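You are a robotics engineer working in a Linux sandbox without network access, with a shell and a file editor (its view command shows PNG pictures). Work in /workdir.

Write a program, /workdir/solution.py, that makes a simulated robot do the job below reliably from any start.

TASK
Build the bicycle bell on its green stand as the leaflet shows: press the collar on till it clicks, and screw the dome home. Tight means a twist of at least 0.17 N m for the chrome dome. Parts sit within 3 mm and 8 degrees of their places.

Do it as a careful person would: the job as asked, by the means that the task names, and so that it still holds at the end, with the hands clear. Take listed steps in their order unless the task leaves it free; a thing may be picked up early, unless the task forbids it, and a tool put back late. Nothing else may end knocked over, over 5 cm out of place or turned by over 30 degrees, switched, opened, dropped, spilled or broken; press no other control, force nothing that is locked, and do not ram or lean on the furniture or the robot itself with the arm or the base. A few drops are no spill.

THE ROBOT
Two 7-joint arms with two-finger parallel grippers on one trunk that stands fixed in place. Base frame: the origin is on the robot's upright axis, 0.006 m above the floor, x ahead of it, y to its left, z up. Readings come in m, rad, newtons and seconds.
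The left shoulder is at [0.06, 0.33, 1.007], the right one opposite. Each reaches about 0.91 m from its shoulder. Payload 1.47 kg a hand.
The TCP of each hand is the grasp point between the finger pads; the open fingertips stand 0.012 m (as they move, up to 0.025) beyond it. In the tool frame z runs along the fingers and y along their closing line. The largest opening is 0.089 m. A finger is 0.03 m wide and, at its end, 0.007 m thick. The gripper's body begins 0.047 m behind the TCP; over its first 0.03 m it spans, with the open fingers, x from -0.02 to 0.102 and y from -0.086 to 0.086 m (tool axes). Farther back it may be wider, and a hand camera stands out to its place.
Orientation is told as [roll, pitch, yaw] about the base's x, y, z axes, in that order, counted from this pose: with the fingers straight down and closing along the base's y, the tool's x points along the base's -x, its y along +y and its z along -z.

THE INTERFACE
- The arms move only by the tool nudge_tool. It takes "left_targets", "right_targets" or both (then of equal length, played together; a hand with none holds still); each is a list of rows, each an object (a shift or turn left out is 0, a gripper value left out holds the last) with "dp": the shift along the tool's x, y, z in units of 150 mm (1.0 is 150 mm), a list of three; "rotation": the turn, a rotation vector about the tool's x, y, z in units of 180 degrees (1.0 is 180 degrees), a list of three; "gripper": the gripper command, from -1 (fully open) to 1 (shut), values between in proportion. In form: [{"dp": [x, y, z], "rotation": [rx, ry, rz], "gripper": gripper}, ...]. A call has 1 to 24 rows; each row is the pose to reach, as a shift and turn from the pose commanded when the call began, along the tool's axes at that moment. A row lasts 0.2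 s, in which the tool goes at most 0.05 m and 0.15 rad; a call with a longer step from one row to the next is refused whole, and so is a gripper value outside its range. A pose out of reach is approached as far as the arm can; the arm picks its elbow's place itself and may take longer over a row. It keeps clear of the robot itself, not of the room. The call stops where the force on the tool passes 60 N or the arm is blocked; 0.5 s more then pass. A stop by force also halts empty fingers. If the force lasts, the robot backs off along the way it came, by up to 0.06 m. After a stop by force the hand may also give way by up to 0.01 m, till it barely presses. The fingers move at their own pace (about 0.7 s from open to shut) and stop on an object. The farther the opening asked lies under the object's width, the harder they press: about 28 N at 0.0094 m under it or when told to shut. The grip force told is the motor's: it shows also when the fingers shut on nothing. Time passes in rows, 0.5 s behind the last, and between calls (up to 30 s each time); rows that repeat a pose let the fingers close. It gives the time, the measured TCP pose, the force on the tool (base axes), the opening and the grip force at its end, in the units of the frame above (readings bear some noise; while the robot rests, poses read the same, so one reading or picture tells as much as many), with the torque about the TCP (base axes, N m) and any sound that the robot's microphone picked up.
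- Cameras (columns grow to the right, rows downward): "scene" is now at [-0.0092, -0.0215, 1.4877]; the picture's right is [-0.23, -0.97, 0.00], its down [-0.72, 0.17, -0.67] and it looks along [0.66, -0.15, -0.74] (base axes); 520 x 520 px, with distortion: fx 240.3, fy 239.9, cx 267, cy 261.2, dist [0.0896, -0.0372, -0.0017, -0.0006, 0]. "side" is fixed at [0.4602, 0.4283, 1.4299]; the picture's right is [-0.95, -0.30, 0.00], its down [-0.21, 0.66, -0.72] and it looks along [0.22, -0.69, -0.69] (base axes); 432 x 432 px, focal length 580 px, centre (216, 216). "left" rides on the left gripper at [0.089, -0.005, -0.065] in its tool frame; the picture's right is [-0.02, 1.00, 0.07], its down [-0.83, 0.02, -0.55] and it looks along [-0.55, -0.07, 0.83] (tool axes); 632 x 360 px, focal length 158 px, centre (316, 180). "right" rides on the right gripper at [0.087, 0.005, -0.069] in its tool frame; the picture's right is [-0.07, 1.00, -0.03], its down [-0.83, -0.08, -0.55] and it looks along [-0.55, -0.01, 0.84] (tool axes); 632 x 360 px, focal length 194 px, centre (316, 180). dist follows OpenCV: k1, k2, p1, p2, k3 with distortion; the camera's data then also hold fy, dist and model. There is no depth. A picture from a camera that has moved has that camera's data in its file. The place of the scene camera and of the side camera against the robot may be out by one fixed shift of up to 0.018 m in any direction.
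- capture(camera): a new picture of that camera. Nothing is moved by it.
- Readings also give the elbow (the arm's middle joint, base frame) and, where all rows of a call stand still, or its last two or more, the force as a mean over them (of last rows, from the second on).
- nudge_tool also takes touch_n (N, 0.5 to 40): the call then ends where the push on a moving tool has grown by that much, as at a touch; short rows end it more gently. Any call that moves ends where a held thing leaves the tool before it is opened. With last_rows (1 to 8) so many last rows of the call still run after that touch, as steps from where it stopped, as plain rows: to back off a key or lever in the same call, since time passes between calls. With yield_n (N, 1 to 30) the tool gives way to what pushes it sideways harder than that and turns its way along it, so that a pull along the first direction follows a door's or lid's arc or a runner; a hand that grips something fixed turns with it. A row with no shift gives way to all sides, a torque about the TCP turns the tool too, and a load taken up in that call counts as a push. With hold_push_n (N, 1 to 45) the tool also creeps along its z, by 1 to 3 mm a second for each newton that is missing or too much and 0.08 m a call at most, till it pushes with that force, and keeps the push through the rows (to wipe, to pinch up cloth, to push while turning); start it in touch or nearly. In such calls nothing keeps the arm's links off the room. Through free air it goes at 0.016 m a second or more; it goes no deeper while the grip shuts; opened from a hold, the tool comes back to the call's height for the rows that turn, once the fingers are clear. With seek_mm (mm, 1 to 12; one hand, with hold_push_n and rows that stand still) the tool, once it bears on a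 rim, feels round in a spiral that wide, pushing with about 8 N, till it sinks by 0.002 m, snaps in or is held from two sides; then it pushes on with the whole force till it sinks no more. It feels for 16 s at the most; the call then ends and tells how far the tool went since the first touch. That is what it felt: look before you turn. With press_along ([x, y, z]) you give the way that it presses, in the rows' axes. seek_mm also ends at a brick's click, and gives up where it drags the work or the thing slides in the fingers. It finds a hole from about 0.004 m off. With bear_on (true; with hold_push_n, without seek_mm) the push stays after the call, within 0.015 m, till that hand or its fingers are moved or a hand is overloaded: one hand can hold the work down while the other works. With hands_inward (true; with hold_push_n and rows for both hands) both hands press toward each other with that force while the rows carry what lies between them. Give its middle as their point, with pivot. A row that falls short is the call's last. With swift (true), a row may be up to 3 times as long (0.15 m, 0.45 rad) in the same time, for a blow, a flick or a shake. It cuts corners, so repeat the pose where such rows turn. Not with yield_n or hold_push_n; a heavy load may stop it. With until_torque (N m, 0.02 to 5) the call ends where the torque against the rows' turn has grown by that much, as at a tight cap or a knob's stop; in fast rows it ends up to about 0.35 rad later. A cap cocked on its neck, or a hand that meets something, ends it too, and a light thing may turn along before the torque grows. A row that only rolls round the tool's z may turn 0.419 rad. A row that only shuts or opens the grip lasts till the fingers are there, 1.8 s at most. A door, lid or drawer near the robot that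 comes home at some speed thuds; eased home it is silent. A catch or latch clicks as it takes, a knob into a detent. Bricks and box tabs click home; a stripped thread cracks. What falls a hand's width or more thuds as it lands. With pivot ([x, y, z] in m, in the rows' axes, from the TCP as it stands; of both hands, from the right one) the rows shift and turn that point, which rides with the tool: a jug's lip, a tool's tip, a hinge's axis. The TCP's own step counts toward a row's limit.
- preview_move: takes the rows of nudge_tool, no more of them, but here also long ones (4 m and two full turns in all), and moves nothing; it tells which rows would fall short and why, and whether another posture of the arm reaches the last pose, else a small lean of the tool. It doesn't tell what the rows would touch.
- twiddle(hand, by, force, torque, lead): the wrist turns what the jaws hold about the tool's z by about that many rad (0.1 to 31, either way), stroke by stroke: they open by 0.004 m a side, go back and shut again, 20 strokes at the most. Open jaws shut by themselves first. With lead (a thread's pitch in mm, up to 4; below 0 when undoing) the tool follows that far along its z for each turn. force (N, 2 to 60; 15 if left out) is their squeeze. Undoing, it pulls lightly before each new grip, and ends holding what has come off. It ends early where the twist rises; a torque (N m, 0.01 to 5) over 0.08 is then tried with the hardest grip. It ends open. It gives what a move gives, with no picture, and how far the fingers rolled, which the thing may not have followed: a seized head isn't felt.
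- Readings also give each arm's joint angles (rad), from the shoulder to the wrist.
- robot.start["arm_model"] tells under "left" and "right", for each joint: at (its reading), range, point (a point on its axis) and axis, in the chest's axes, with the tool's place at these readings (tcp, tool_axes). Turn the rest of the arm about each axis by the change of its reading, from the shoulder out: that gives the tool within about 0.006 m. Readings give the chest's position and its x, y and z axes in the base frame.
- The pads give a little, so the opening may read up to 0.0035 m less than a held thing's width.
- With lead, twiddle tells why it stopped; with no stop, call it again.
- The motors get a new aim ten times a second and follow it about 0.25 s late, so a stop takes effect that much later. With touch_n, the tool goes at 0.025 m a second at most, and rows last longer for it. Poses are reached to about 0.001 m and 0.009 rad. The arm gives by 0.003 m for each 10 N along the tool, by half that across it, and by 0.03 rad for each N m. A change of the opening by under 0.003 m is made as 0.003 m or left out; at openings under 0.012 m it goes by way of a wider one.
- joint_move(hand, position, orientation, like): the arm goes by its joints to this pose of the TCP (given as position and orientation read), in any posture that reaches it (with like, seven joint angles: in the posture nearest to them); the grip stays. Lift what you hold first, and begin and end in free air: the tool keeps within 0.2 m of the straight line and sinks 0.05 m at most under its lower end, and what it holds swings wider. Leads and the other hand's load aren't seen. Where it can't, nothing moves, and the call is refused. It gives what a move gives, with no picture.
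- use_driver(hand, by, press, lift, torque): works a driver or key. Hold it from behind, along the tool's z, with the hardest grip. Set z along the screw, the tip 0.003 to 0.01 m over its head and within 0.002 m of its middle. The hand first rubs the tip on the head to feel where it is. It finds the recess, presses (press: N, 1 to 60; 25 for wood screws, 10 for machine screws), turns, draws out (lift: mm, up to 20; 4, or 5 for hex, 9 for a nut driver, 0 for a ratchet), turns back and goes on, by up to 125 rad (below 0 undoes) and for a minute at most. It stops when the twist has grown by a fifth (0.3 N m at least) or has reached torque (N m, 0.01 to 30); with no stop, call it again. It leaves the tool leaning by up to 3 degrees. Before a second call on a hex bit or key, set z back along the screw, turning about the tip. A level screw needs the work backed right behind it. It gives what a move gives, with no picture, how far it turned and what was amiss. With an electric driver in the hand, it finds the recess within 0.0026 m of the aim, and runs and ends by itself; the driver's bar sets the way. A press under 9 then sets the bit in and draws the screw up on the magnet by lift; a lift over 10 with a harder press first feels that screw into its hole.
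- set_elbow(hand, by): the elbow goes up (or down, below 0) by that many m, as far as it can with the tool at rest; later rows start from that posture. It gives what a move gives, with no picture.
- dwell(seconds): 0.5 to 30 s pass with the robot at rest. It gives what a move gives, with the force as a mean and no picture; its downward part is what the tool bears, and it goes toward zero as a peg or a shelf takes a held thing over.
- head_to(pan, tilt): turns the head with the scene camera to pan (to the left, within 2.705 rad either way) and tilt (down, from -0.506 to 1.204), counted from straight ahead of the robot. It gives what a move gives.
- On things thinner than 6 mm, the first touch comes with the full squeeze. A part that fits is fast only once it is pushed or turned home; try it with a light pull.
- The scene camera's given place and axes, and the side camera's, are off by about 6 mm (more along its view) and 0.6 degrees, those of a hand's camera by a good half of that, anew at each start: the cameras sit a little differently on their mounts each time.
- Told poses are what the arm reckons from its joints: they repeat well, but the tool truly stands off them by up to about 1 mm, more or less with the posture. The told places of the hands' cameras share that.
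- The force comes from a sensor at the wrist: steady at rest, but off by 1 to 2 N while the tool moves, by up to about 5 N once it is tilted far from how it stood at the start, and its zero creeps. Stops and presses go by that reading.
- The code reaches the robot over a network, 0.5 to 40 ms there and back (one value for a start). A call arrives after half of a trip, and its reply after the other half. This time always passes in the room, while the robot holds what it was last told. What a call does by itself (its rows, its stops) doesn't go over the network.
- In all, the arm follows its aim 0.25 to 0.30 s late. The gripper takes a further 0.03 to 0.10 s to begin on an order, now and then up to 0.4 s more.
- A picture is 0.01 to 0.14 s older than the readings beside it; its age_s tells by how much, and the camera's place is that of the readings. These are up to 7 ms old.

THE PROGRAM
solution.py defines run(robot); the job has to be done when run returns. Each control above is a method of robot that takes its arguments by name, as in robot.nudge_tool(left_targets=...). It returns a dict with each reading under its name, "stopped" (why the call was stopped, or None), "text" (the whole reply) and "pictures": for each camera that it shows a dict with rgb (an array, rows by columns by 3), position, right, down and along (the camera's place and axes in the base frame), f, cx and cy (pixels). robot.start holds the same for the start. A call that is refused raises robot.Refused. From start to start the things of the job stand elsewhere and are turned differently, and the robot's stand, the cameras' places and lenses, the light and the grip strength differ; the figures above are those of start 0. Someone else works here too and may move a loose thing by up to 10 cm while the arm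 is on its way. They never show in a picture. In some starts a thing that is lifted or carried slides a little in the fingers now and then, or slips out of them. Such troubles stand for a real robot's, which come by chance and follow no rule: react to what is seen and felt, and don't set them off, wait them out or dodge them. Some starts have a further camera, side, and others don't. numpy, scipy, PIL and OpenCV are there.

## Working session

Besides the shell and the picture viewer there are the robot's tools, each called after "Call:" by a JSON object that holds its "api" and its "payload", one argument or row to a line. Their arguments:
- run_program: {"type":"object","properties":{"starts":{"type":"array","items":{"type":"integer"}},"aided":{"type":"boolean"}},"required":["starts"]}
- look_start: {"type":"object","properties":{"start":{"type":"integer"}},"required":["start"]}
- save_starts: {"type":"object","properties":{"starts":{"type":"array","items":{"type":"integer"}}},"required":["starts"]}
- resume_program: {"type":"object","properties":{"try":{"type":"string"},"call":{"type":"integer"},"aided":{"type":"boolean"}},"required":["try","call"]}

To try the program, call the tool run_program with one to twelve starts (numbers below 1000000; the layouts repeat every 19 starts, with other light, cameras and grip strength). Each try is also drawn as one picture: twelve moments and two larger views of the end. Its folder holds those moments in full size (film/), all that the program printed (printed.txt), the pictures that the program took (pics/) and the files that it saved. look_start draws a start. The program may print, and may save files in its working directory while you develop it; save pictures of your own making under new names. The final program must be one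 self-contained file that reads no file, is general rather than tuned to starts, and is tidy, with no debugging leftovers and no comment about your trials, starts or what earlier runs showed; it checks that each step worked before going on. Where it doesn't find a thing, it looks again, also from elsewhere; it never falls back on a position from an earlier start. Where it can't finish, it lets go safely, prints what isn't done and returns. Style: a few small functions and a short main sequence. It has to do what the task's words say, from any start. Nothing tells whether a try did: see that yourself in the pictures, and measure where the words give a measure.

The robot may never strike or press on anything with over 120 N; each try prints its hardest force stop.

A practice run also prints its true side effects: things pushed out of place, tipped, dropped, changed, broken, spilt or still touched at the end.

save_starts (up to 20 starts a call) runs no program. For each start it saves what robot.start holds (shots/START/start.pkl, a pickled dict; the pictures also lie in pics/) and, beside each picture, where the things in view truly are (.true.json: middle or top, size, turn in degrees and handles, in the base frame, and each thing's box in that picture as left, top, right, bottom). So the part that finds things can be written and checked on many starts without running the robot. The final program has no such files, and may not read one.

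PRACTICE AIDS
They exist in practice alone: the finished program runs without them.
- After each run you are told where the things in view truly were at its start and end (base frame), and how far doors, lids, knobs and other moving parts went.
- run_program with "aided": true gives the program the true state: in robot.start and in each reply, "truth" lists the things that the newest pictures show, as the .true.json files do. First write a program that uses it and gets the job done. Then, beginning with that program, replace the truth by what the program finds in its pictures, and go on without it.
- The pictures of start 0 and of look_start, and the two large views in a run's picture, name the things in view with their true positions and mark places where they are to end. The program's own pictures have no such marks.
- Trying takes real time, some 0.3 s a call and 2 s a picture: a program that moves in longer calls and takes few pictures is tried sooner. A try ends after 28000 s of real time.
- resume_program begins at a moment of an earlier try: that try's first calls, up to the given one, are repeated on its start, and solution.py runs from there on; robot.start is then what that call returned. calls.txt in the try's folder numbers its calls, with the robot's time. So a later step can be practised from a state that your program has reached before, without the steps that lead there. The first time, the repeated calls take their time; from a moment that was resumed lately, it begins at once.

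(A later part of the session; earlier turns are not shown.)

```bash
cd /workdir; cat > tab.py <<'E'
import json,glob,numpy as np,sys
names=['thumb lever','spinner','lever spring','cog','collar','striker ring','chrome dome']
rows={n:[] for n in names}
for s in map(int,sys.argv[1:]):
    T={}
    for f in glob.glob(f'shots/{s}/pics/*.true.json'):
        for t in json.load(open(f))['things']:
            T[(t['name'],tuple(t['centre']))]=t
    b=[t for t in T.values() if t['name']=='bell base'][0]
    k=b['size'][2]/0.09
    print(s,b['centre'],b['size'],b['yaw'],b['foot_top_z'])
    a=np.radians(b['yaw']);R=np.array([[np.cos(a),np.sin(a)],[-np.sin(a),np.cos(a)]])
    for _,t in sorted(T.items()):
        if t['name'] in rows: rows[t['name']].append('%2d %4.0f %4.0f y%3.0f t%d z%.0f'%(s,*(1000*R@(np.array(t['centre'][:2])-b['centre'][:2])/k),(t['yaw']-b['yaw'])%360,t['tilt'],1000*(t['centre'][2]-b['foot_top_z'][0])/k))
for n in names:
    print(n); print(' | '.join(rows[n]))
E
python3 tab.py $(seq 0 18)
```

```text
0 [0.687, -0.121, 0.795] [0.096, 0.078, 0.095] -95.0 [0.747, 0.842]
1 [0.697, -0.024, 0.798] [0.089, 0.072, 0.088] -93.0 [0.754, 0.842]
2 [0.637, -0.201, 0.802] [0.083, 0.068, 0.082] -98.0 [0.761, 0.843]
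3 [0.674, 0.125, 0.794] [0.091, 0.073, 0.09] -78.0 [0.749, 0.839]
4 [0.712, 0.091, 0.796] [0.097, 0.078, 0.096] -77.0 [0.748, 0.843]
5 [0.652, -0.168, 0.808] [0.092, 0.075, 0.091] -101.0 [0.762, 0.853]
6 [0.678, 0.029, 0.786] [0.085, 0.069, 0.085] -76.0 [0.744, 0.829]
7 [0.705, -0.223, 0.796] [0.085, 0.068, 0.084] -100.0 [0.754, 0.838]
8 [0.645, 0.121, 0.796] [0.094, 0.076, 0.093] -75.0 [0.75, 0.843]
9 [0.639, 0.179, 0.805] [0.089, 0.072, 0.088] -76.0 [0.761, 0.849]
10 [0.635, -0.175, 0.803] [0.097, 0.078, 0.096] -104.0 [0.755, 0.851]
11 [0.696, -0.158, 0.801] [0.093, 0.075, 0.092] -98.0 [0.755, 0.846]
12 [0.657, -0.083, 0.793] [0.086, 0.07, 0.085] -83.0 [0.75, 0.835]
13 [0.639, -0.206, 0.803] [0.09, 0.073, 0.089] -101.0 [0.759, 0.848]
14 [0.629, -0.137, 0.792] [0.097, 0.078, 0.096] -94.0 [0.745, 0.84]Traceback (most recent call last):
  File "/workdir/tab.py", line 9, in <module>
    b=[t for t in T.values() if t['name']=='bell base'][0]
      ~~~~~~~~~~~~~~~~~~~~~~~~~~~~~~~~~~~~~~~~~~~~~~~~~^^^
IndexError: list index out of range
```

```bash
cd /workdir; python3 -c "
import pickle, numpy as np, cv2
ims=[]
for s in (5,6,7,4):
    d=pickle.load(open(f'shots/{s}/start.pkl','rb'))
    ims.append(cv2.resize(d['pictures']['side']['rgb'],None,fx=2.2,fy=2.2,interpolation=cv2.INTER_CUBIC))
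cv2.imwrite('v/a.png', np.vstack([np.hstack(ims[i*2:i*2+2]) for i in range(2)])[:,:,::-1])
"
```

```text
(no output)
```

View /workdir/v/a.png

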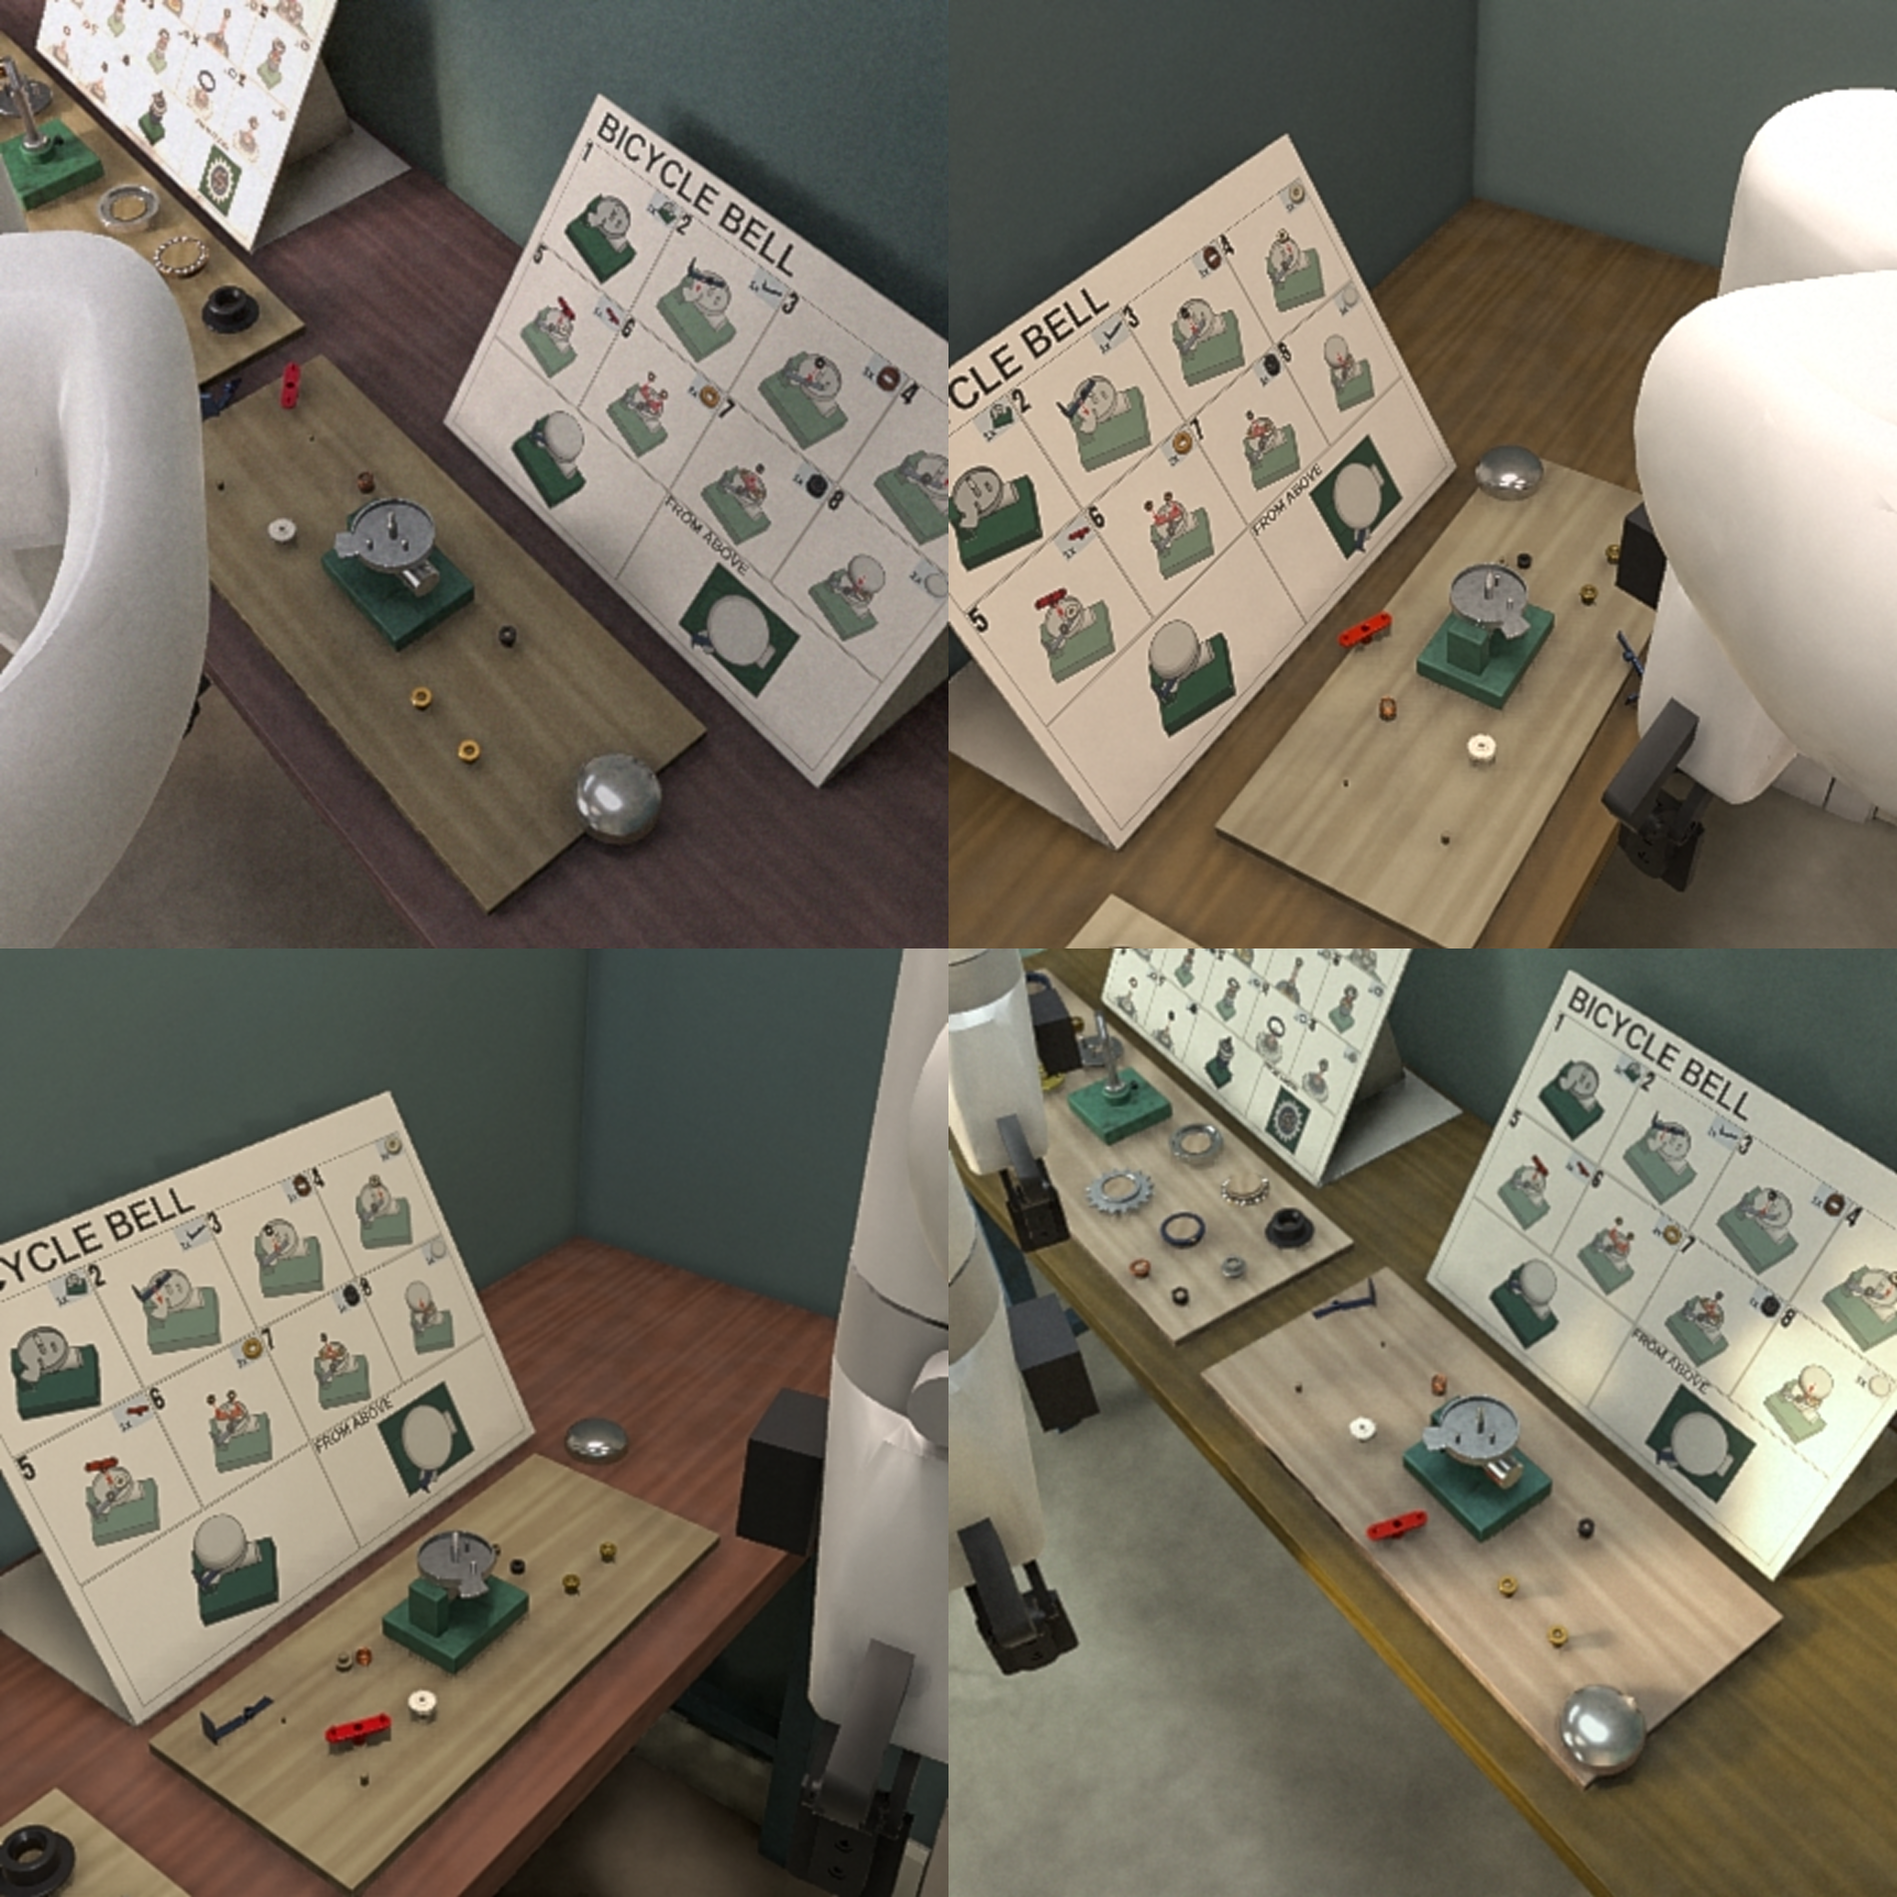

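```bash
cd /workdir; sed -i "s/    b=\[t for t in T.values() if t\['name'\]=='bell base'\]\[0\]/    b=[t for t in T.values() if t['name']=='bell base']\n    if not b: continue\n    b=b[0]/; s/^    print(s,b.*//" tab.py; python3 tab.py $(seq 0 18)
cat > mot.py <<'E'
import numpy as np, cv2, pickle
from scipy.spatial.transform import Rotation as Rot
R0=np.diag([-1.,1,-1])
def rz(a): return Rot.from_euler('z',a).as_matrix()
def ry(a): return Rot.from_euler('y',a).as_matrix()
def rx(a): return Rot.from_euler('x',a).as_matrix()
class Arm:
    def __init__(s,robot,side):
        s.robot=robot;s.side=side;s.take(robot.start)
        c=robot.start['pictures'][side]
        s.cp=s.R.T@(np.array(c['position'])-s.p); s.cR=s.R.T@np.array([c['right'],c['down'],c['along']]).T
    def take(s,r):
        s.r=r;s.p=np.array(r[s.side+'_position']);s.R=Rot.from_euler('xyz',r[s.side+'_orientation']).as_matrix()@R0
        return r
    def rows(s,p,R,g=None,step=.04,turn=.13):
        d=s.R.T@(p-s.p);w=Rot.from_matrix(s.R.T@R).as_rotvec()
        n=int(max(1,np.ceil(np.linalg.norm(d)/step),np.ceil(np.linalg.norm(w)/turn)))
        rows=[dict(dp=list(d*i/n/.15),rotation=list(w*i/n/np.pi)) for i in range(1,n+1)]
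        if g is not None:
            for r in rows: r['gripper']=float(np.clip(1-2*g/.089,-1,1))
        return rows
    def go(s,p,R=None,g=None,step=.04,turn=.13,**k):
        R=s.R if R is None else R
        while True:
            rows=s.rows(np.array(p),R,g,step,turn)
            r=s.take(s.robot.nudge_tool(**{s.side+'_targets':rows[:24]},**k))
            if len(rows)<=24 or r['stopped']: break
        if r['stopped'] or np.linalg.norm(s.p-p)>.003: print('go',s.side,r['stopped'],np.round(s.p-p,4))
        return r
    def camto(s,c,R,**k):
        return s.go(c-R@s.cp,R,**k)
def truth(r,name):
    t=r['truth']
    t=t['things'] if isinstance(t,dict) else t
    return [x for x in t if x['name']==name]
E
cat > x1.py <<'E'
def run(robot):
    print(robot.start['truth'])
    a=Arm(robot,'right'); l=Arm(robot,'left')
    b=truth(robot.start,'bell base')[0]
    c=np.array(b['centre']);c[2]=b['foot_top_z'][0]
    B=rz(np.radians(b['yaw']+90))
    l.go([.35,.4,1.1])
    log=[]
    def shot(cam,R,**k):
        r=a.camto(c+B@np.array(cam),B@R@R0,**k)
        r2=robot.capture(camera='right')
        log.append(r2); return r
    r=shot([-.1,0,.3],np.eye(3))
    print(r['text'],r.keys(),r['pictures'].keys()); print(log[-1]['text'])
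    for y in (.12,.04,-.04,-.12): shot([.06,y,.27],ry(-.45))
    for y in (-.12,-.04,.04,.12): shot([.02,y,.2],ry(-.45))
    shot([-.06,0,.2],np.eye(3))
    shot([-.05,0,.18],np.eye(3))
    shot([-.0,0,.2],rz(1.57))
    shot([-.0,-.02,.14],rz(1.57))
    shot([-.0,0,.135],rz(1.57))
    shot([-.0,0.02,.135],rz(1.57)@ry(.3))
    shot([-.0,0,.2],rz(1.57))
    pickle.dump(log,open('log.pkl','wb'))
E
cat mot.py x1.py > solution.py
```

```text
thumb lever
 0  -89  -99 y206 t0 z10 |  1  -69 -101 y 64 t90 z1 |  2 -268  -66 y283 t0 z-2 |  3 -200   69 y285 t0 z10 |  4 -204   36 y210 t0 z10 |  5 -240    4 y 87 t22 z5 |  6   35  -96 y 53 t90 z2 |  7 -171   56 y315 t0 z11 |  8  -47  -78 y302 t0 z11 |  9  134   32 y 49 t0 z10 | 10  141  -85 y 16 t0 z10 | 11 -153  -70 y143 t0 z11 | 12 -194 -132 y336 t0 z-2 | 13 -209  -66 y216 t0 z10 | 14 -210   40 y340 t0 z10 | 16  -26  -99 y 37 t90 z1 | 17   59  -98 y261 t0 z11 | 18 -206  -48 y347 t0 z10
spinner
 0 -174  -60 y291 t0 z10 |  1   35 -119 y350 t0 z-2 |  2 -188   48 y307 t0 z10 |  3  -44 -110 y179 t90 z-6 |  4   -0  -73 y252 t0 z10 |  5 -200   47 y139 t0 z11 |  6  -33   87 y335 t0 z11 |  7 -131  -22 y328 t0 z11 |  8 -125   23 y142 t0 z10 |  9 -182  -88 y317 t0 z10 | 10   52  -91 y 53 t0 z10 | 11 -248  -68 y317 t90 z-6 | 12  141 -129 y167 t0 z-2 | 13  -96  -94 y278 t0 z10 | 14 -148   18 y140 t0 z10 | 16 -218   25 y200 t0 z11 | 17 -247    2 y255 t123 z-5 | 18 -218 -131 y336 t0 z-2
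lever spring
 0  -86   37 y  0 t0 z10 |  1  -81   52 y186 t0 z4 |  2  -87   38 y239 t0 z10 |  3  -85   38 y  0 t0 z10 |  4  -86   37 y176 t0 z10 |  5  -87   37 y280 t0 z10 |  6  -86   38 y268 t0 z11 |  7  -71   29 y 76 t0 z4 |  8  -86   38 y  0 t0 z10 |  9 -104   30 y270 t0 z4 | 10  -86   38 y 11 t0 z10 | 11  -85   37 y  0 t0 z10 | 12  -84   17 y266 t0 z4 | 13  -86   38 y  0 t0 z10 | 14  -85   35 y 98 t0 z9 | 16  -86   37 y  0 t0 z11 | 17  -85   36 y211 t0 z10 | 18  -86   37 y152 t0 z10
cog
 0  -86  -39 y239 t0 z10 |  1  -85  -38 y135 t0 z10 |  2  -88  -39 y342 t0 z10 |  3  -86  -38 y281 t0 z10 |  4  -86  -39 y243 t0 z10 |  5  -87  -39 y249 t0 z10 |  6  -86  -38 y324 t0 z11 |  7  -86  -39 y 99 t0 z11 |  8  -86  -38 y337 t0 z10 |  9  -86  -40 y164 t0 z10 | 10  -86  -39 y137 t0 z10 | 11  -85  -39 y141 t0 z10 | 12  -87  -39 y 63 t0 z11 | 13  -86  -38 y306 t0 z10 | 14  -86  -40 y277 t0 z9 | 16  -86  -39 y180 t0 z11 | 17  -85  -39 y350 t0 z10 | 18  -86  -39 y187 t0 z10
collar
 0   87   31 y  0 t0 z9 |  3   86   32 y  0 t0 z10 |  4   86   32 y  0 t0 z9 |  5   87   31 y  0 t0 z10 |  6   97   17 y167 t0 z4 |  7   80    3 y 65 t0 z4 |  8   87   32 y  0 t0 z10 |  9  100   40 y272 t0 z4 | 10   85   31 y  0 t0 z9 | 11   86   31 y  0 t0 z10 | 12   84   16 y235 t0 z4 | 13   86   32 y  0 t0 z9 | 14   85   31 y  0 t0 z9 | 16   87   31 y  0 t0 z10
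striker ring
 0  137  -45 y178 t0 z10 |  0   87  -45 y 18 t0 z10 |  2  137  -45 y194 t0 z10 |  3   86  -44 y345 t0 z10 |  3  136  -44 y 18 t0 z10 |  4   86  -44 y189 t0 z10 |  4  136  -44 y  9 t0 z10 |  5  137  -46 y185 t0 z10 |  5   85  -45 y 12 t0 z10 |  6   85  -43 y191 t0 z11 |  6  135  -44 y197 t0 z11 |  7  136  -45 y191 t0 z11 |  7   85  -45 y346 t0 z11 |  8   86  -44 y353 t0 z10 |  8  136  -45 y195 t0 z10 |  9   86  -45 y344 t0 z10 | 10  136  -44 y350 t0 z10 | 10   85  -44 y353 t0 z10 | 11  136  -45 y196 t0 z10 | 11   85  -44 y200 t0 z10 | 12   86  -45 y184 t0 z11 | 12  136  -44 y  2 t0 z11 | 13  136  -45 y  8 t0 z10 | 13   86  -44 y346 t0 z10 | 14  136  -43 y164 t0 z9 | 14   86  -44 y176 t0 z9 | 16  137  -45 y189 t0 z10 | 16   87  -45 y  9 t0 z10 | 17   86  -43 y353 t0 z10 | 17  136  -43 y  3 t0 z10 | 18  136  -44 y  3 t0 z10 | 18   86  -44 y173 t0 z10
chrome dome
 0  202 -103 y302 t19 z8 |  1  265   -9 y182 t0 z-1 |  2  172   80 y 58 t0 z11 |  3  208  -94 y318 t19 z8 |  4  201  -68 y249 t0 z11 |  5  220    9 y 59 t0 z11 |  6  184   74 y137 t0 z12 |  7  277   62 y 79 t0 z-1 |  8  255   -3 y347 t0 z-1 |  9  234  -10 y 13 t19 z7 | 10  214   19 y 73 t0 z11 | 11  260   52 y 79 t0 z-1 | 12  246  -72 y305 t14 z5 | 13  130   51 y182 t0 z11 | 14  228  -46 y109 t23 z9 | 16  220  -49 y 91 t0 z12 | 17  245   13 y307 t14 z5 | 18  277   28 y 98 t0 z-1
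```

Call:
{"api": "run_program", "payload": {
  "starts": [0],
  "aided": true
}}

```text
start 0: the program ran to its end; ended at 23 s after 33 calls; force stops 0; side effects: none; picture: runs/002_start0/film.png
truly, at the start (base frame, m): thumb lever middle [0.591, -0.018, 0.758], turned 111.0 degrees; lever spring middle [0.734, -0.034, 0.758], turned -95.0 degrees; cog middle [0.654, -0.027, 0.758], turned 144.0 degrees; spinner middle [0.64, 0.067, 0.758], turned -164.0 degrees; striker ring middle [0.632, -0.208, 0.758], turned -77.0 degrees; striker ring middle [0.627, -0.261, 0.758], turned 83.0 degrees; collar middle [0.712, -0.215, 0.757], turned -95.0 degrees; chrome dome middle [0.56, -0.324, 0.755], turned -153.0 degrees; black lock nut middle [0.641, 0.195, 0.754], turned -95.0 degrees; bell base middle [0.687, -0.121, 0.795], turned -95.0 degrees; lock washer middle [0.637, 0.25, 0.755], turned -95.0 degrees; bicycle bell board middle [0.683, -0.121, 0.747], turned -95.0 degrees
truly, at the end (base frame, m): thumb lever middle [0.591, -0.018, 0.758], turned 111.0 degrees; lever spring middle [0.734, -0.034, 0.758], turned -95.0 degrees; cog middle [0.654, -0.027, 0.758], turned 144.0 degrees; spinner middle [0.64, 0.067, 0.758], turned -164.0 degrees; striker ring middle [0.632, -0.208, 0.758], turned -77.0 degrees; striker ring middle [0.627, -0.261, 0.758], turned 83.0 degrees; collar middle [0.712, -0.215, 0.757], turned -95.0 degrees; chrome dome middle [0.56, -0.324, 0.755], turned -153.0 degrees; bell base middle [0.687, -0.121, 0.795], turned -95.0 degrees; bicycle bell board middle [0.683, -0.121, 0.747], turned -95.0 degrees; leaflet middle [0.898, -0.141, 0.872], turned -95.0 degrees; hub cone middle [0.7, 0.19, 0.756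], turned -95.0 degrees; driver middle [0.771, 0.193, 0.757], turned -95.0 degrees; black lock nut middle [0.641, 0.195, 0.754], turned -95.0 degrees; lock washer middle [0.637, 0.25, 0.755], turned -95.0 degrees; snap ring middle [0.697, 0.264, 0.755], turned -95.0 degrees
': 'collar', 'centre': [0.712, -0.215, 0.757], 'size': [0.013, 0.012, 0.008], 'yaw': -95.0, 'tilt': 0, 'foot_top_z': [0.753, 0.761]}, {'name': 'chrome dome', 'centre': [0.56, -0.324, 0.755], 'size': [0.062, 0.062, 0.024], 'yaw': -153.0, 'tilt': 19, 'foot_top_z': [0.732, 0.778]}, {'name': 'black lock nut', 'centre': [0.641, 0.195, 0.754], 'size': [0.015, 0.018, 0.008], 'yaw': -95.0, 'tilt': 0, 'foot_top_z': [0.75, 0.758]}, {'name': 'bell base', 'centre': [0.687, -0.121, 0.795], 'size': [0.096, 0.078, 0.095], 'yaw': -95.0, 'tilt': 0, 'foot_top_z': [0.747, 0.842]}, {'name': 'lock washer', 'centre': [0.637, 0.25, 0.755], 'size': [0.019, 0.018, 0.002], 'yaw': -95.0, 'tilt': 0, 'foot_top_z': [0.754, 0.756]}, {'name': 'bicycle bell board', 'centre': [0.683, -0.121, 0.747], 'size': [0.47, 0.203, 0.026], 'yaw': -95.0, 'tilt': 0, 'foot_top_z': [0.734, 0.76]}]
t: 5.3
left_position: [0.3503, 0.3987, 1.1009]
left_orientation: [0.0, 0.0, 0.002]
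left_force: [0.1, 0.0, -0.1]
left_torque: [0.0, 0.0, 0.0]
left_opening: 0.0888
left_gripper_force: 0.2
left_joint angles: [0.71, -0.789, -0.578, 2.169, -0.4, 1.663, -2.901]
left_elbow: [-0.0549, 0.4671, 1.2449]
right_position: [0.6746, -0.1255, 0.9786]
right_orientation: [-0.002, 0.0, -0.089]
right_force: [0.6, 0.1, 0.4]
right_torque: [-0.03, 0.06, -0.01]
right_opening: 0.0888
right_gripper_force: 0.0
right_joint angles: [2.915, -0.923, -2.009, 1.033, -0.808, 1.588, -2.388]
right_elbow: [0.3121, -0.3389, 1.1661]
right joints allow a turn about the tool's z of: [5.585, -0.698]
chest position: [0.0, 0.0002, 1.0069]
chest axes: [[1.0, 0.0001, 0.0], [-0.0001, 1.0, 0.0001], [0.0, -0.0001, 1.0]]
head pan, tilt: [-0.227, 0.831] dict_keys(['stopped', 'text', 't', 'left_position', 'left_orientation', 'left_force', 'left_torque', 'left_opening', 'left_gripper_force', 'left_joint angles', 'left_elbow', 'right_position', 'right_orientation', 'right_force', 'right_torque', 'right_opening', 'right_gripper_force', 'right_joint angles', 'right_elbow', "right joints allow a turn about the tool's z of", 'chest position', 'chest axes', 'head pan, tilt', 'truth', 'pictures']) dict_keys([])
taken
go right None [-0.1445 -0.0776 -0.0111]
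go right None [-0.1324  0.0003 -0.0115]
go right None [-0.0753  0.0464 -0.0081]
go right None [-0.0076 -0.079   0.0001]
go right None [ 0.0117 -0.0499 -0.0109]
go right None [ 0.0135 -0.0304  0.0489]
go right None [ 0.0105 -0.0501  0.0531]
go right None [ 0.0103 -0.0459  0.0749]
go right None [ 0.0087 -0.0494 -0.0128]
```

```bash
cd /workdir; ls runs/002_start0 runs/002_start0/pics runs/002_start0/film; head -c 1500 runs/002_start0/calls.txt; python3 -c "
import pickle
L=pickle.load(open('runs/002_start0/log.pkl','rb'))
print(L[0].keys())
for r in L:
  for t in r['truth']:
    if t['name']=='leaflet': print(t)
  break
import numpy as np,cv2
ims=[r['pictures']['right']['rgb'][::-1,::-1] for r in L]
cv2.imwrite('v/a.png', np.vstack([np.hstack(ims[i*3:i*3+3]) for i in range(5)])[:,:,::-1])
"
```

```text
runs/002_start0:
calls.txt
film
film.png
log.pkl
pics
printed.txt
solution.py

runs/002_start0/film:
00_0s.png
01_0s.png
02_5s.png
03_5s.png
04_11s.png
05_11s.png
06_16s.png
07_16s.png
08_21s.png
09_21s.png
10_23s.png
11_23s.png

runs/002_start0/pics:
000_left.json
000_left.png
000_right.json
000_right.png
000_scene.json
000_scene.png
000_side.json
000_side.png
004_right.json
004_right.png
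006_right.json
006_right.png
008_right.json
008_right.png
010_right.json
010_right.png
012_right.json
012_right.png
015_right.json
015_right.png
017_right.json
017_right.png
019_right.json
019_right.png
022_right.json
022_right.png
024_right.json
024_right.png
026_right.json
026_right.png
028_right.json
028_right.png
031_right.json
031_right.png
033_right.json
033_right.png
035_right.json
035_right.png
037_right.json
037_right.png
1 2.9 s nudge_tool
2 5.3 s nudge_tool
3 5.3 s capture
4 6.3 s nudge_tool
5 6.3 s capture
6 7.1 s nudge_tool
7 7.1 s capture
8 8.1 s nudge_tool
9 8.1 s capture
10 9.8 s nudge_tool
11 9.8 s capture
12 11.0 s nudge_tool
13 11.0 s capture
14 12.9 s nudge_tool
15 12.9 s capture
16 14.6 s nudge_tool
17 14.6 s capture
18 16.1 s nudge_tool
19 16.1 s capture
20 17.6 s nudge_tool
21 17.6 s capture
22 18.5 s nudge_tool
23 18.5 s capture
24 20.4 s nudge_tool
25 20.4 s capture
26 21.2 s nudge_tool
27 21.2 s capture
28 21.9 s nudge_tool
29 21.9 s capture
30 22.7 s nudge_tool
31 22.7 s capture
32 23.4 s nudge_tool
33 23.4 s capture
dict_keys(['stopped', 'text', 'taken', 'truth', 'pictures'])
{'name': 'leaflet', 'centre': [0.898, -0.141, 0.872], 'size': [0.436, 0.2, 0.275], 'yaw': -95.0, 'tilt': 0, 'foot_top_z': [0.734, 1.01]}
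```

View /workdir/v/a.png

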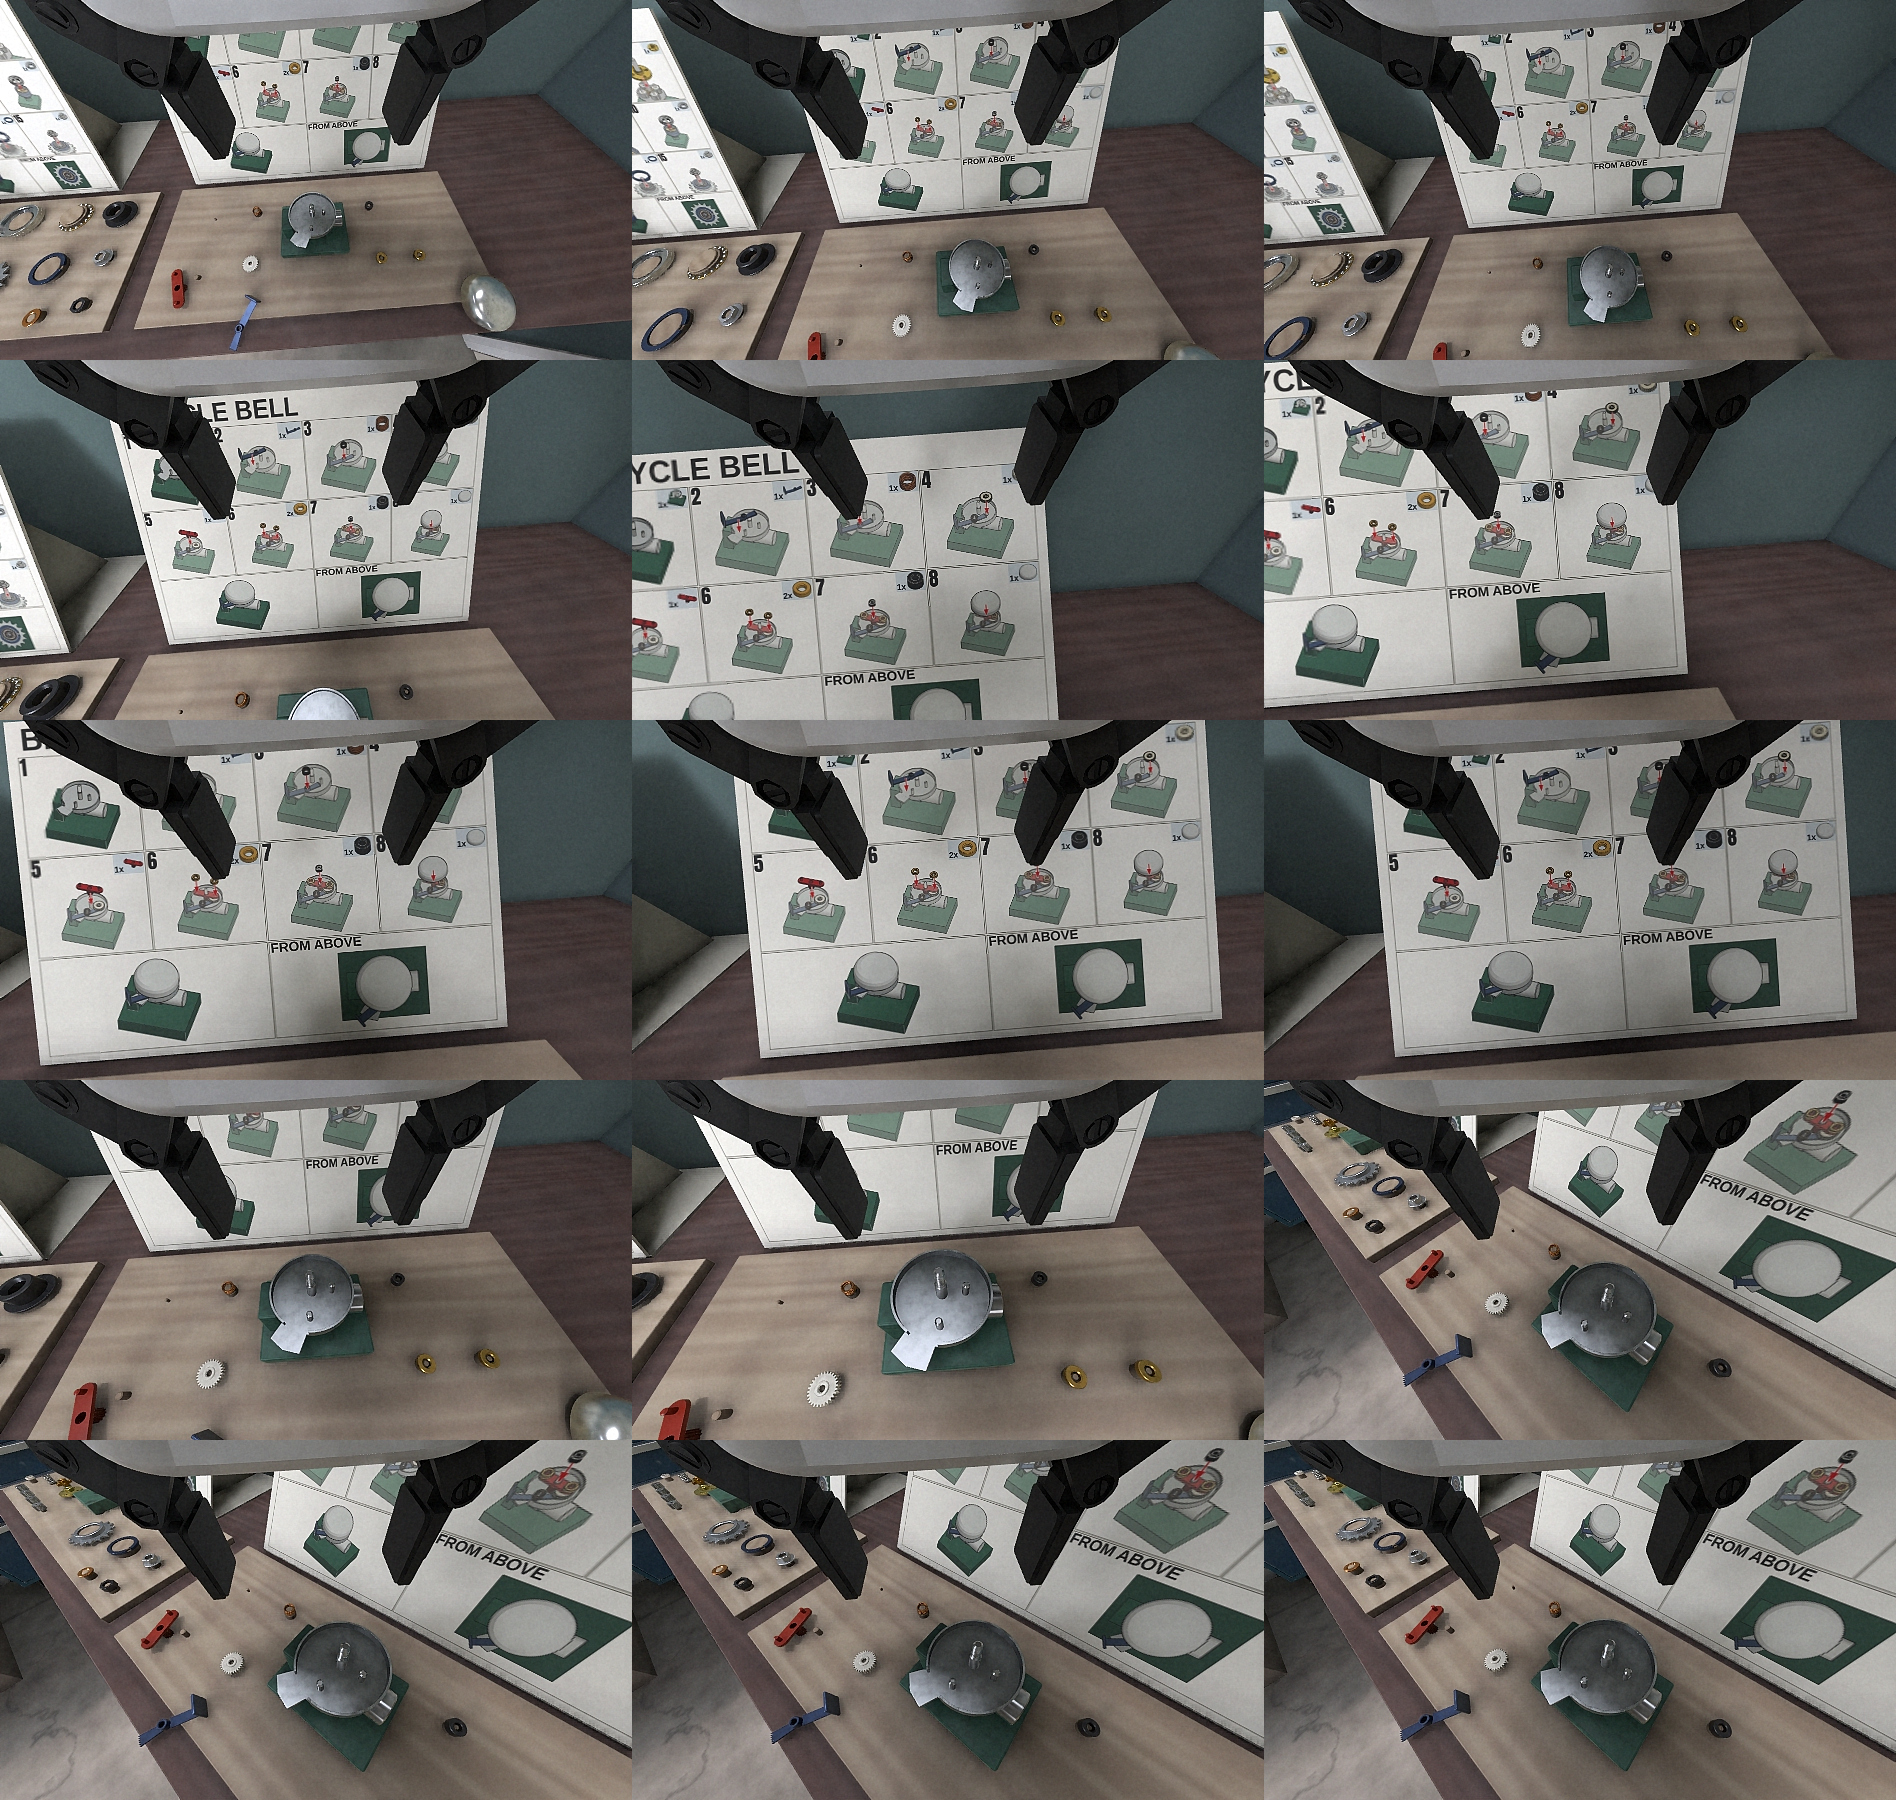

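```bash
cd /workdir; cat > mot.py <<'E'
import numpy as np, cv2, pickle
from scipy.spatial.transform import Rotation as Rot
np.set_printoptions(precision=4,suppress=True,linewidth=160)
R0=np.diag([-1.,1,-1])
def rz(a): return Rot.from_euler('z',a).as_matrix()
def ry(a): return Rot.from_euler('y',a).as_matrix()
def rx(a): return Rot.from_euler('x',a).as_matrix()
def rv(w): return Rot.from_rotvec(w).as_matrix()
def lg(R): return Rot.from_matrix(R).as_rotvec()
class Arm:
    def __init__(s,robot,side,start=None):
        start=start or robot.start
        s.robot=robot;s.side=side;s.take(start)
        c=start['pictures'][side]; s.m=start['arm_model'][side]
        s.cp=s.R.T@(np.array(c['position'])-s.p); s.cR=s.R.T@np.array([c['right'],c['down'],c['along']]).T
    def take(s,r):
        s.r=r;s.p=np.array(r[s.side+'_position']);s.R=Rot.from_euler('xyz',r[s.side+'_orientation']).as_matrix()@R0
        s.q=np.array(r[s.side+'_joint angles']); s.F=np.array(r[s.side+'_force']); s.w=r[s.side+'_opening']
        return r
    def path(s,p,R,step,turn):
        D=s.R.T@R
        tw=np.arctan2(D[1,0]-D[0,1],D[0,0]+D[1,1])
        sg=np.sign(np.dot(s.m['axis'][6],s.m['tool_axes'][2]))
        if abs(s.q[6]+sg*tw)>np.pi and abs(tw)>.6: tw-=np.sign(tw)*2*np.pi
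        sw=lg(D@rz(-tw))
        n=int(max(1,np.ceil(np.linalg.norm(p-s.p)/step),np.ceil((np.linalg.norm(sw)+abs(tw))/turn)))
        return [(s.p+(p-s.p)*i/n,s.R@rv(sw*i/n)@rz(tw*i/n)) for i in range(1,n+1)]
    def play(s,poses,g=None,**k):
        rows=[dict(dp=list(s.R.T@(p-s.p)/.15),rotation=list(lg(s.R.T@R)/np.pi)) for p,R in poses]
        if g is not None:
            for r in rows: r['gripper']=float(np.clip(1-2*g/.089,-1,1))
        return s.take(s.robot.nudge_tool(**{s.side+'_targets':rows},**k))
    def go(s,p,R=None,g=None,step=.04,turn=.13,**k):
        R=s.R if R is None else R; p=np.array(p)
        P=s.path(p,R,step,turn)
        for i in range(0,len(P),22):
            r=s.play(P[i:i+22],g,**k)
            if r['stopped'] or np.linalg.norm(s.p-P[i:i+22][-1][0])>.006 or np.linalg.norm(lg(s.R.T@P[i:i+22][-1][1]))>.02:
                print('go',s.side,r['stopped'],s.p-p,lg(s.R.T@R),s.q, extra(r));break
        return r
    def camto(s,c,R,**k):
        return s.go(c-R@s.cp,R,**k)
    def snap(s,tag=''):
        r=s.robot.capture(camera=s.side)
        LOG.append(dict(tag=tag,side=s.side,p=s.p,R=s.R,w=s.w,q=s.q,pic=r['pictures'][s.side],truth=r.get('truth')))
        return r
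LOG=[]
def extra(r):
    return {k:v for k,v in r.items() if not (k.split('_')[0] in('left','right') and '_' in k) and not k.startswith(('chest','head')) and k not in('text','truth','pictures','t','stopped')}
def truth(r,name):
    t=r['truth']
    t=t['things'] if isinstance(t,dict) else t
    return [x for x in t if x['name']==name]
def run(robot):
    try: main(robot)
    finally: pickle.dump(LOG,open('log.pkl','wb'))
E
cat > x1.py <<'E'
def main(robot):
    a=Arm(robot,'right'); l=Arm(robot,'left')
    b=truth(robot.start,'bell base')[0]
    c=np.array(b['centre']);c[2]=b['foot_top_z'][0]
    B=rz(np.radians(b['yaw']+90))
    l.go([.35,.45,1.1])
    def shot(cam,R,tag='',**k):
        r=a.camto(c+B@np.array(cam),B@R@R0,**k)
        a.snap(tag)
    shot([-.1,0,.3],np.eye(3))
    shot([-.1,0.1,.3],rz(-1.5))
    shot([0,0.,.3],rz(-3.14))
    for y in (.15,.05,-.05,-.15): shot([.12,y,.26],ry(-.7)@rz(-3.14),'leaf')
    for y in (-.15,-.05,.05,.15): shot([.08,y,.19],ry(-.7)@rz(-3.14),'leaf')
    shot([0,0.,.3],rz(-3.14))
    for yaw in (-4.7,-3.9,-3.14,-2.3,-1.57,-.8,0):
        shot(rz(yaw)@[-.035,0,.125],rz(yaw)@ry(-.2),'base')
        shot(rz(yaw)@[-.0,0,.125],rz(yaw),'basetop')
    for n in ('thumb lever','spinner','cog','lever spring','collar','striker ring','chrome dome'):
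        t=truth(robot.start,n)[0]
        p=B.T@(np.array(t['centre'])-c)
        yaws={'thumb lever':(-1.9,-3.4),'spinner':(-2.8,-4.3),'cog':(-3.14,),'lever spring':(-4.7,),'collar':(-1.57,),'striker ring':(-3.14,),'chrome dome':(-3.14,)}[n]
        for yaw in yaws:
            a.go([a.p[0],a.p[1],c[2]+.16])
            shot(p+rz(yaw)@[-.0,0,.2],rz(yaw))
            shot(p+rz(yaw)@[-.0,0,.085],rz(yaw),n)
            shot(p+rz(yaw)@[-.04,0,.045],rz(yaw)@ry(-.45),n)
    a.go([a.p[0],a.p[1],c[2]+.16])
E
cat mot.py x1.py > solution.py
```

```text
(no output)
```

Call:
{"api": "run_program", "payload": {
  "starts": [0],
  "aided": true
}}

```text
start 0: the program ran to its end; ended at 111 s after 117 calls; force stops 0; side effects: none; picture: runs/003_start0/film.png
truly, at the start (base frame, m): thumb lever middle [0.591, -0.018, 0.758], turned 111.0 degrees; lever spring middle [0.734, -0.034, 0.758], turned -95.0 degrees; cog middle [0.654, -0.027, 0.758], turned 144.0 degrees; spinner middle [0.64, 0.067, 0.758], turned -164.0 degrees; striker ring middle [0.632, -0.208, 0.758], turned -77.0 degrees; striker ring middle [0.627, -0.261, 0.758], turned 83.0 degrees; collar middle [0.712, -0.215, 0.757], turned -95.0 degrees; chrome dome middle [0.56, -0.324, 0.755], turned -153.0 degrees; black lock nut middle [0.641, 0.195, 0.754], turned -95.0 degrees; bell base middle [0.687, -0.121, 0.795], turned -95.0 degrees; lock washer middle [0.637, 0.25, 0.755], turned -95.0 degrees; bicycle bell board middle [0.683, -0.121, 0.747], turned -95.0 degrees
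truly, at the end (base frame, m): thumb lever middle [0.591, -0.018, 0.758], turned 111.0 degrees; lever spring middle [0.734, -0.034, 0.758], turned -95.0 degrees; cog middle [0.654, -0.027, 0.758], turned 144.0 degrees; spinner middle [0.64, 0.067, 0.758], turned -164.0 degrees; striker ring middle [0.632, -0.208, 0.758], turned -77.0 degrees; striker ring middle [0.627, -0.261, 0.758], turned 83.0 degrees; collar middle [0.712, -0.215, 0.757], turned -95.0 degrees; chrome dome middle [0.56, -0.324, 0.755], turned -153.0 degrees; bell base middle [0.687, -0.121, 0.795], turned -95.0 degrees; bicycle bell board middle [0.683, -0.121, 0.747], turned -95.0 degrees; leaflet middle [0.898, -0.141, 0.872], turned -95.0 degrees
: joint 1 at its end (1 is at the shoulder); short by 0.007 m and 0.087 rad)', "right joints allow a turn about the tool's z of": [1.92, -4.014]}
go right None [ 0.0015 -0.0015 -0.0785] [-0.008   0.0018 -0.01  ] [ 3.06  -1.381 -1.634  1.237 -1.272  1.6    1.054] {'right hand out of reach, approached as far as the arm can': 'row 1 (row 1: joint 1 at its end (1 is at the shoulder); short by 0.012 m and 0.0 rad)', "right joints allow a turn about the tool's z of": [1.92, -4.014]}
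go right None [-0.0031 -0.0004 -0.001 ] [-0.003  -0.061   0.0002] [ 3.063 -1.525 -1.606  0.963 -1.187  1.782  1.004] {'right hand out of reach, approached as far as the arm can': 'row 4 (row 4: joint 1 at its end (1 is at the shoulder); short by 0.003 m and 0.07 rad)', "right joints allow a turn about the tool's z of": [1.92, -4.014]}
go right None [ 0.0005 -0.0017 -0.0969] [-0.0024 -0.003  -0.0083] [ 3.061 -1.443 -1.653  0.962 -1.094  1.791  1.007] {'right hand out of reach, approached as far as the arm can': 'row 2 (row 2: joint 1 at its end (1 is at the shoulder); short by 0.033 m and 0.0 rad)', "right joints allow a turn about the tool's z of": [1.92, -4.014]}
go right None [-0.1597 -0.0707 -0.078 ] [0.2873 0.3012 1.5139] [ 3.056 -1.44  -1.653  0.965 -1.098  1.782  1.023] {'right hand out of reach, approached as far as the arm can': 'row 1 (row 1: joint 1 at its end (1 is at the shoulder); short by 0.011 m and 0.087 rad)', "right joints allow a turn about the tool's z of": [1.92, -4.014]}
go right None [-0.158  -0.0712  0.0358] [0.2936 0.2968 1.4951] [ 3.065 -1.442 -1.658  0.949 -1.098  1.784  1.033] {'right hand out of reach, approached as far as the arm can': 'row 1 (row 1: joint 1 at its end (1 is at the shoulder); short by 0.01 m and 0.087 rad)', "right joints allow a turn about the tool's z of": [1.92, -4.014]}
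go right None [-0.1223 -0.0418  0.0248] [ 0.4457 -0.125   1.0891] [ 3.065 -1.517 -1.546  0.911 -1.239  1.71   1.335] {'right hand out of reach, approached as far as the arm can': 'row 4 (row 4: joint 1 at its end (1 is at the shoulder); short by 0.006 m and 0.035 rad)', "right joints allow a turn about the tool's z of": [1.745, -4.363]}
go right None [ 0.0009 -0.0028 -0.0811] [-0.0028 -0.0019 -0.0086] [ 3.065 -1.482 -1.536  0.899 -1.22   1.738  1.344] {'right hand out of reach, approached as far as the arm can': 'row 1 (row 1: joint 1 at its end (1 is at the shoulder); short by 0.012 m and 0.0 rad)', "right joints allow a turn about the tool's z of": [1.745, -4.363]}
```

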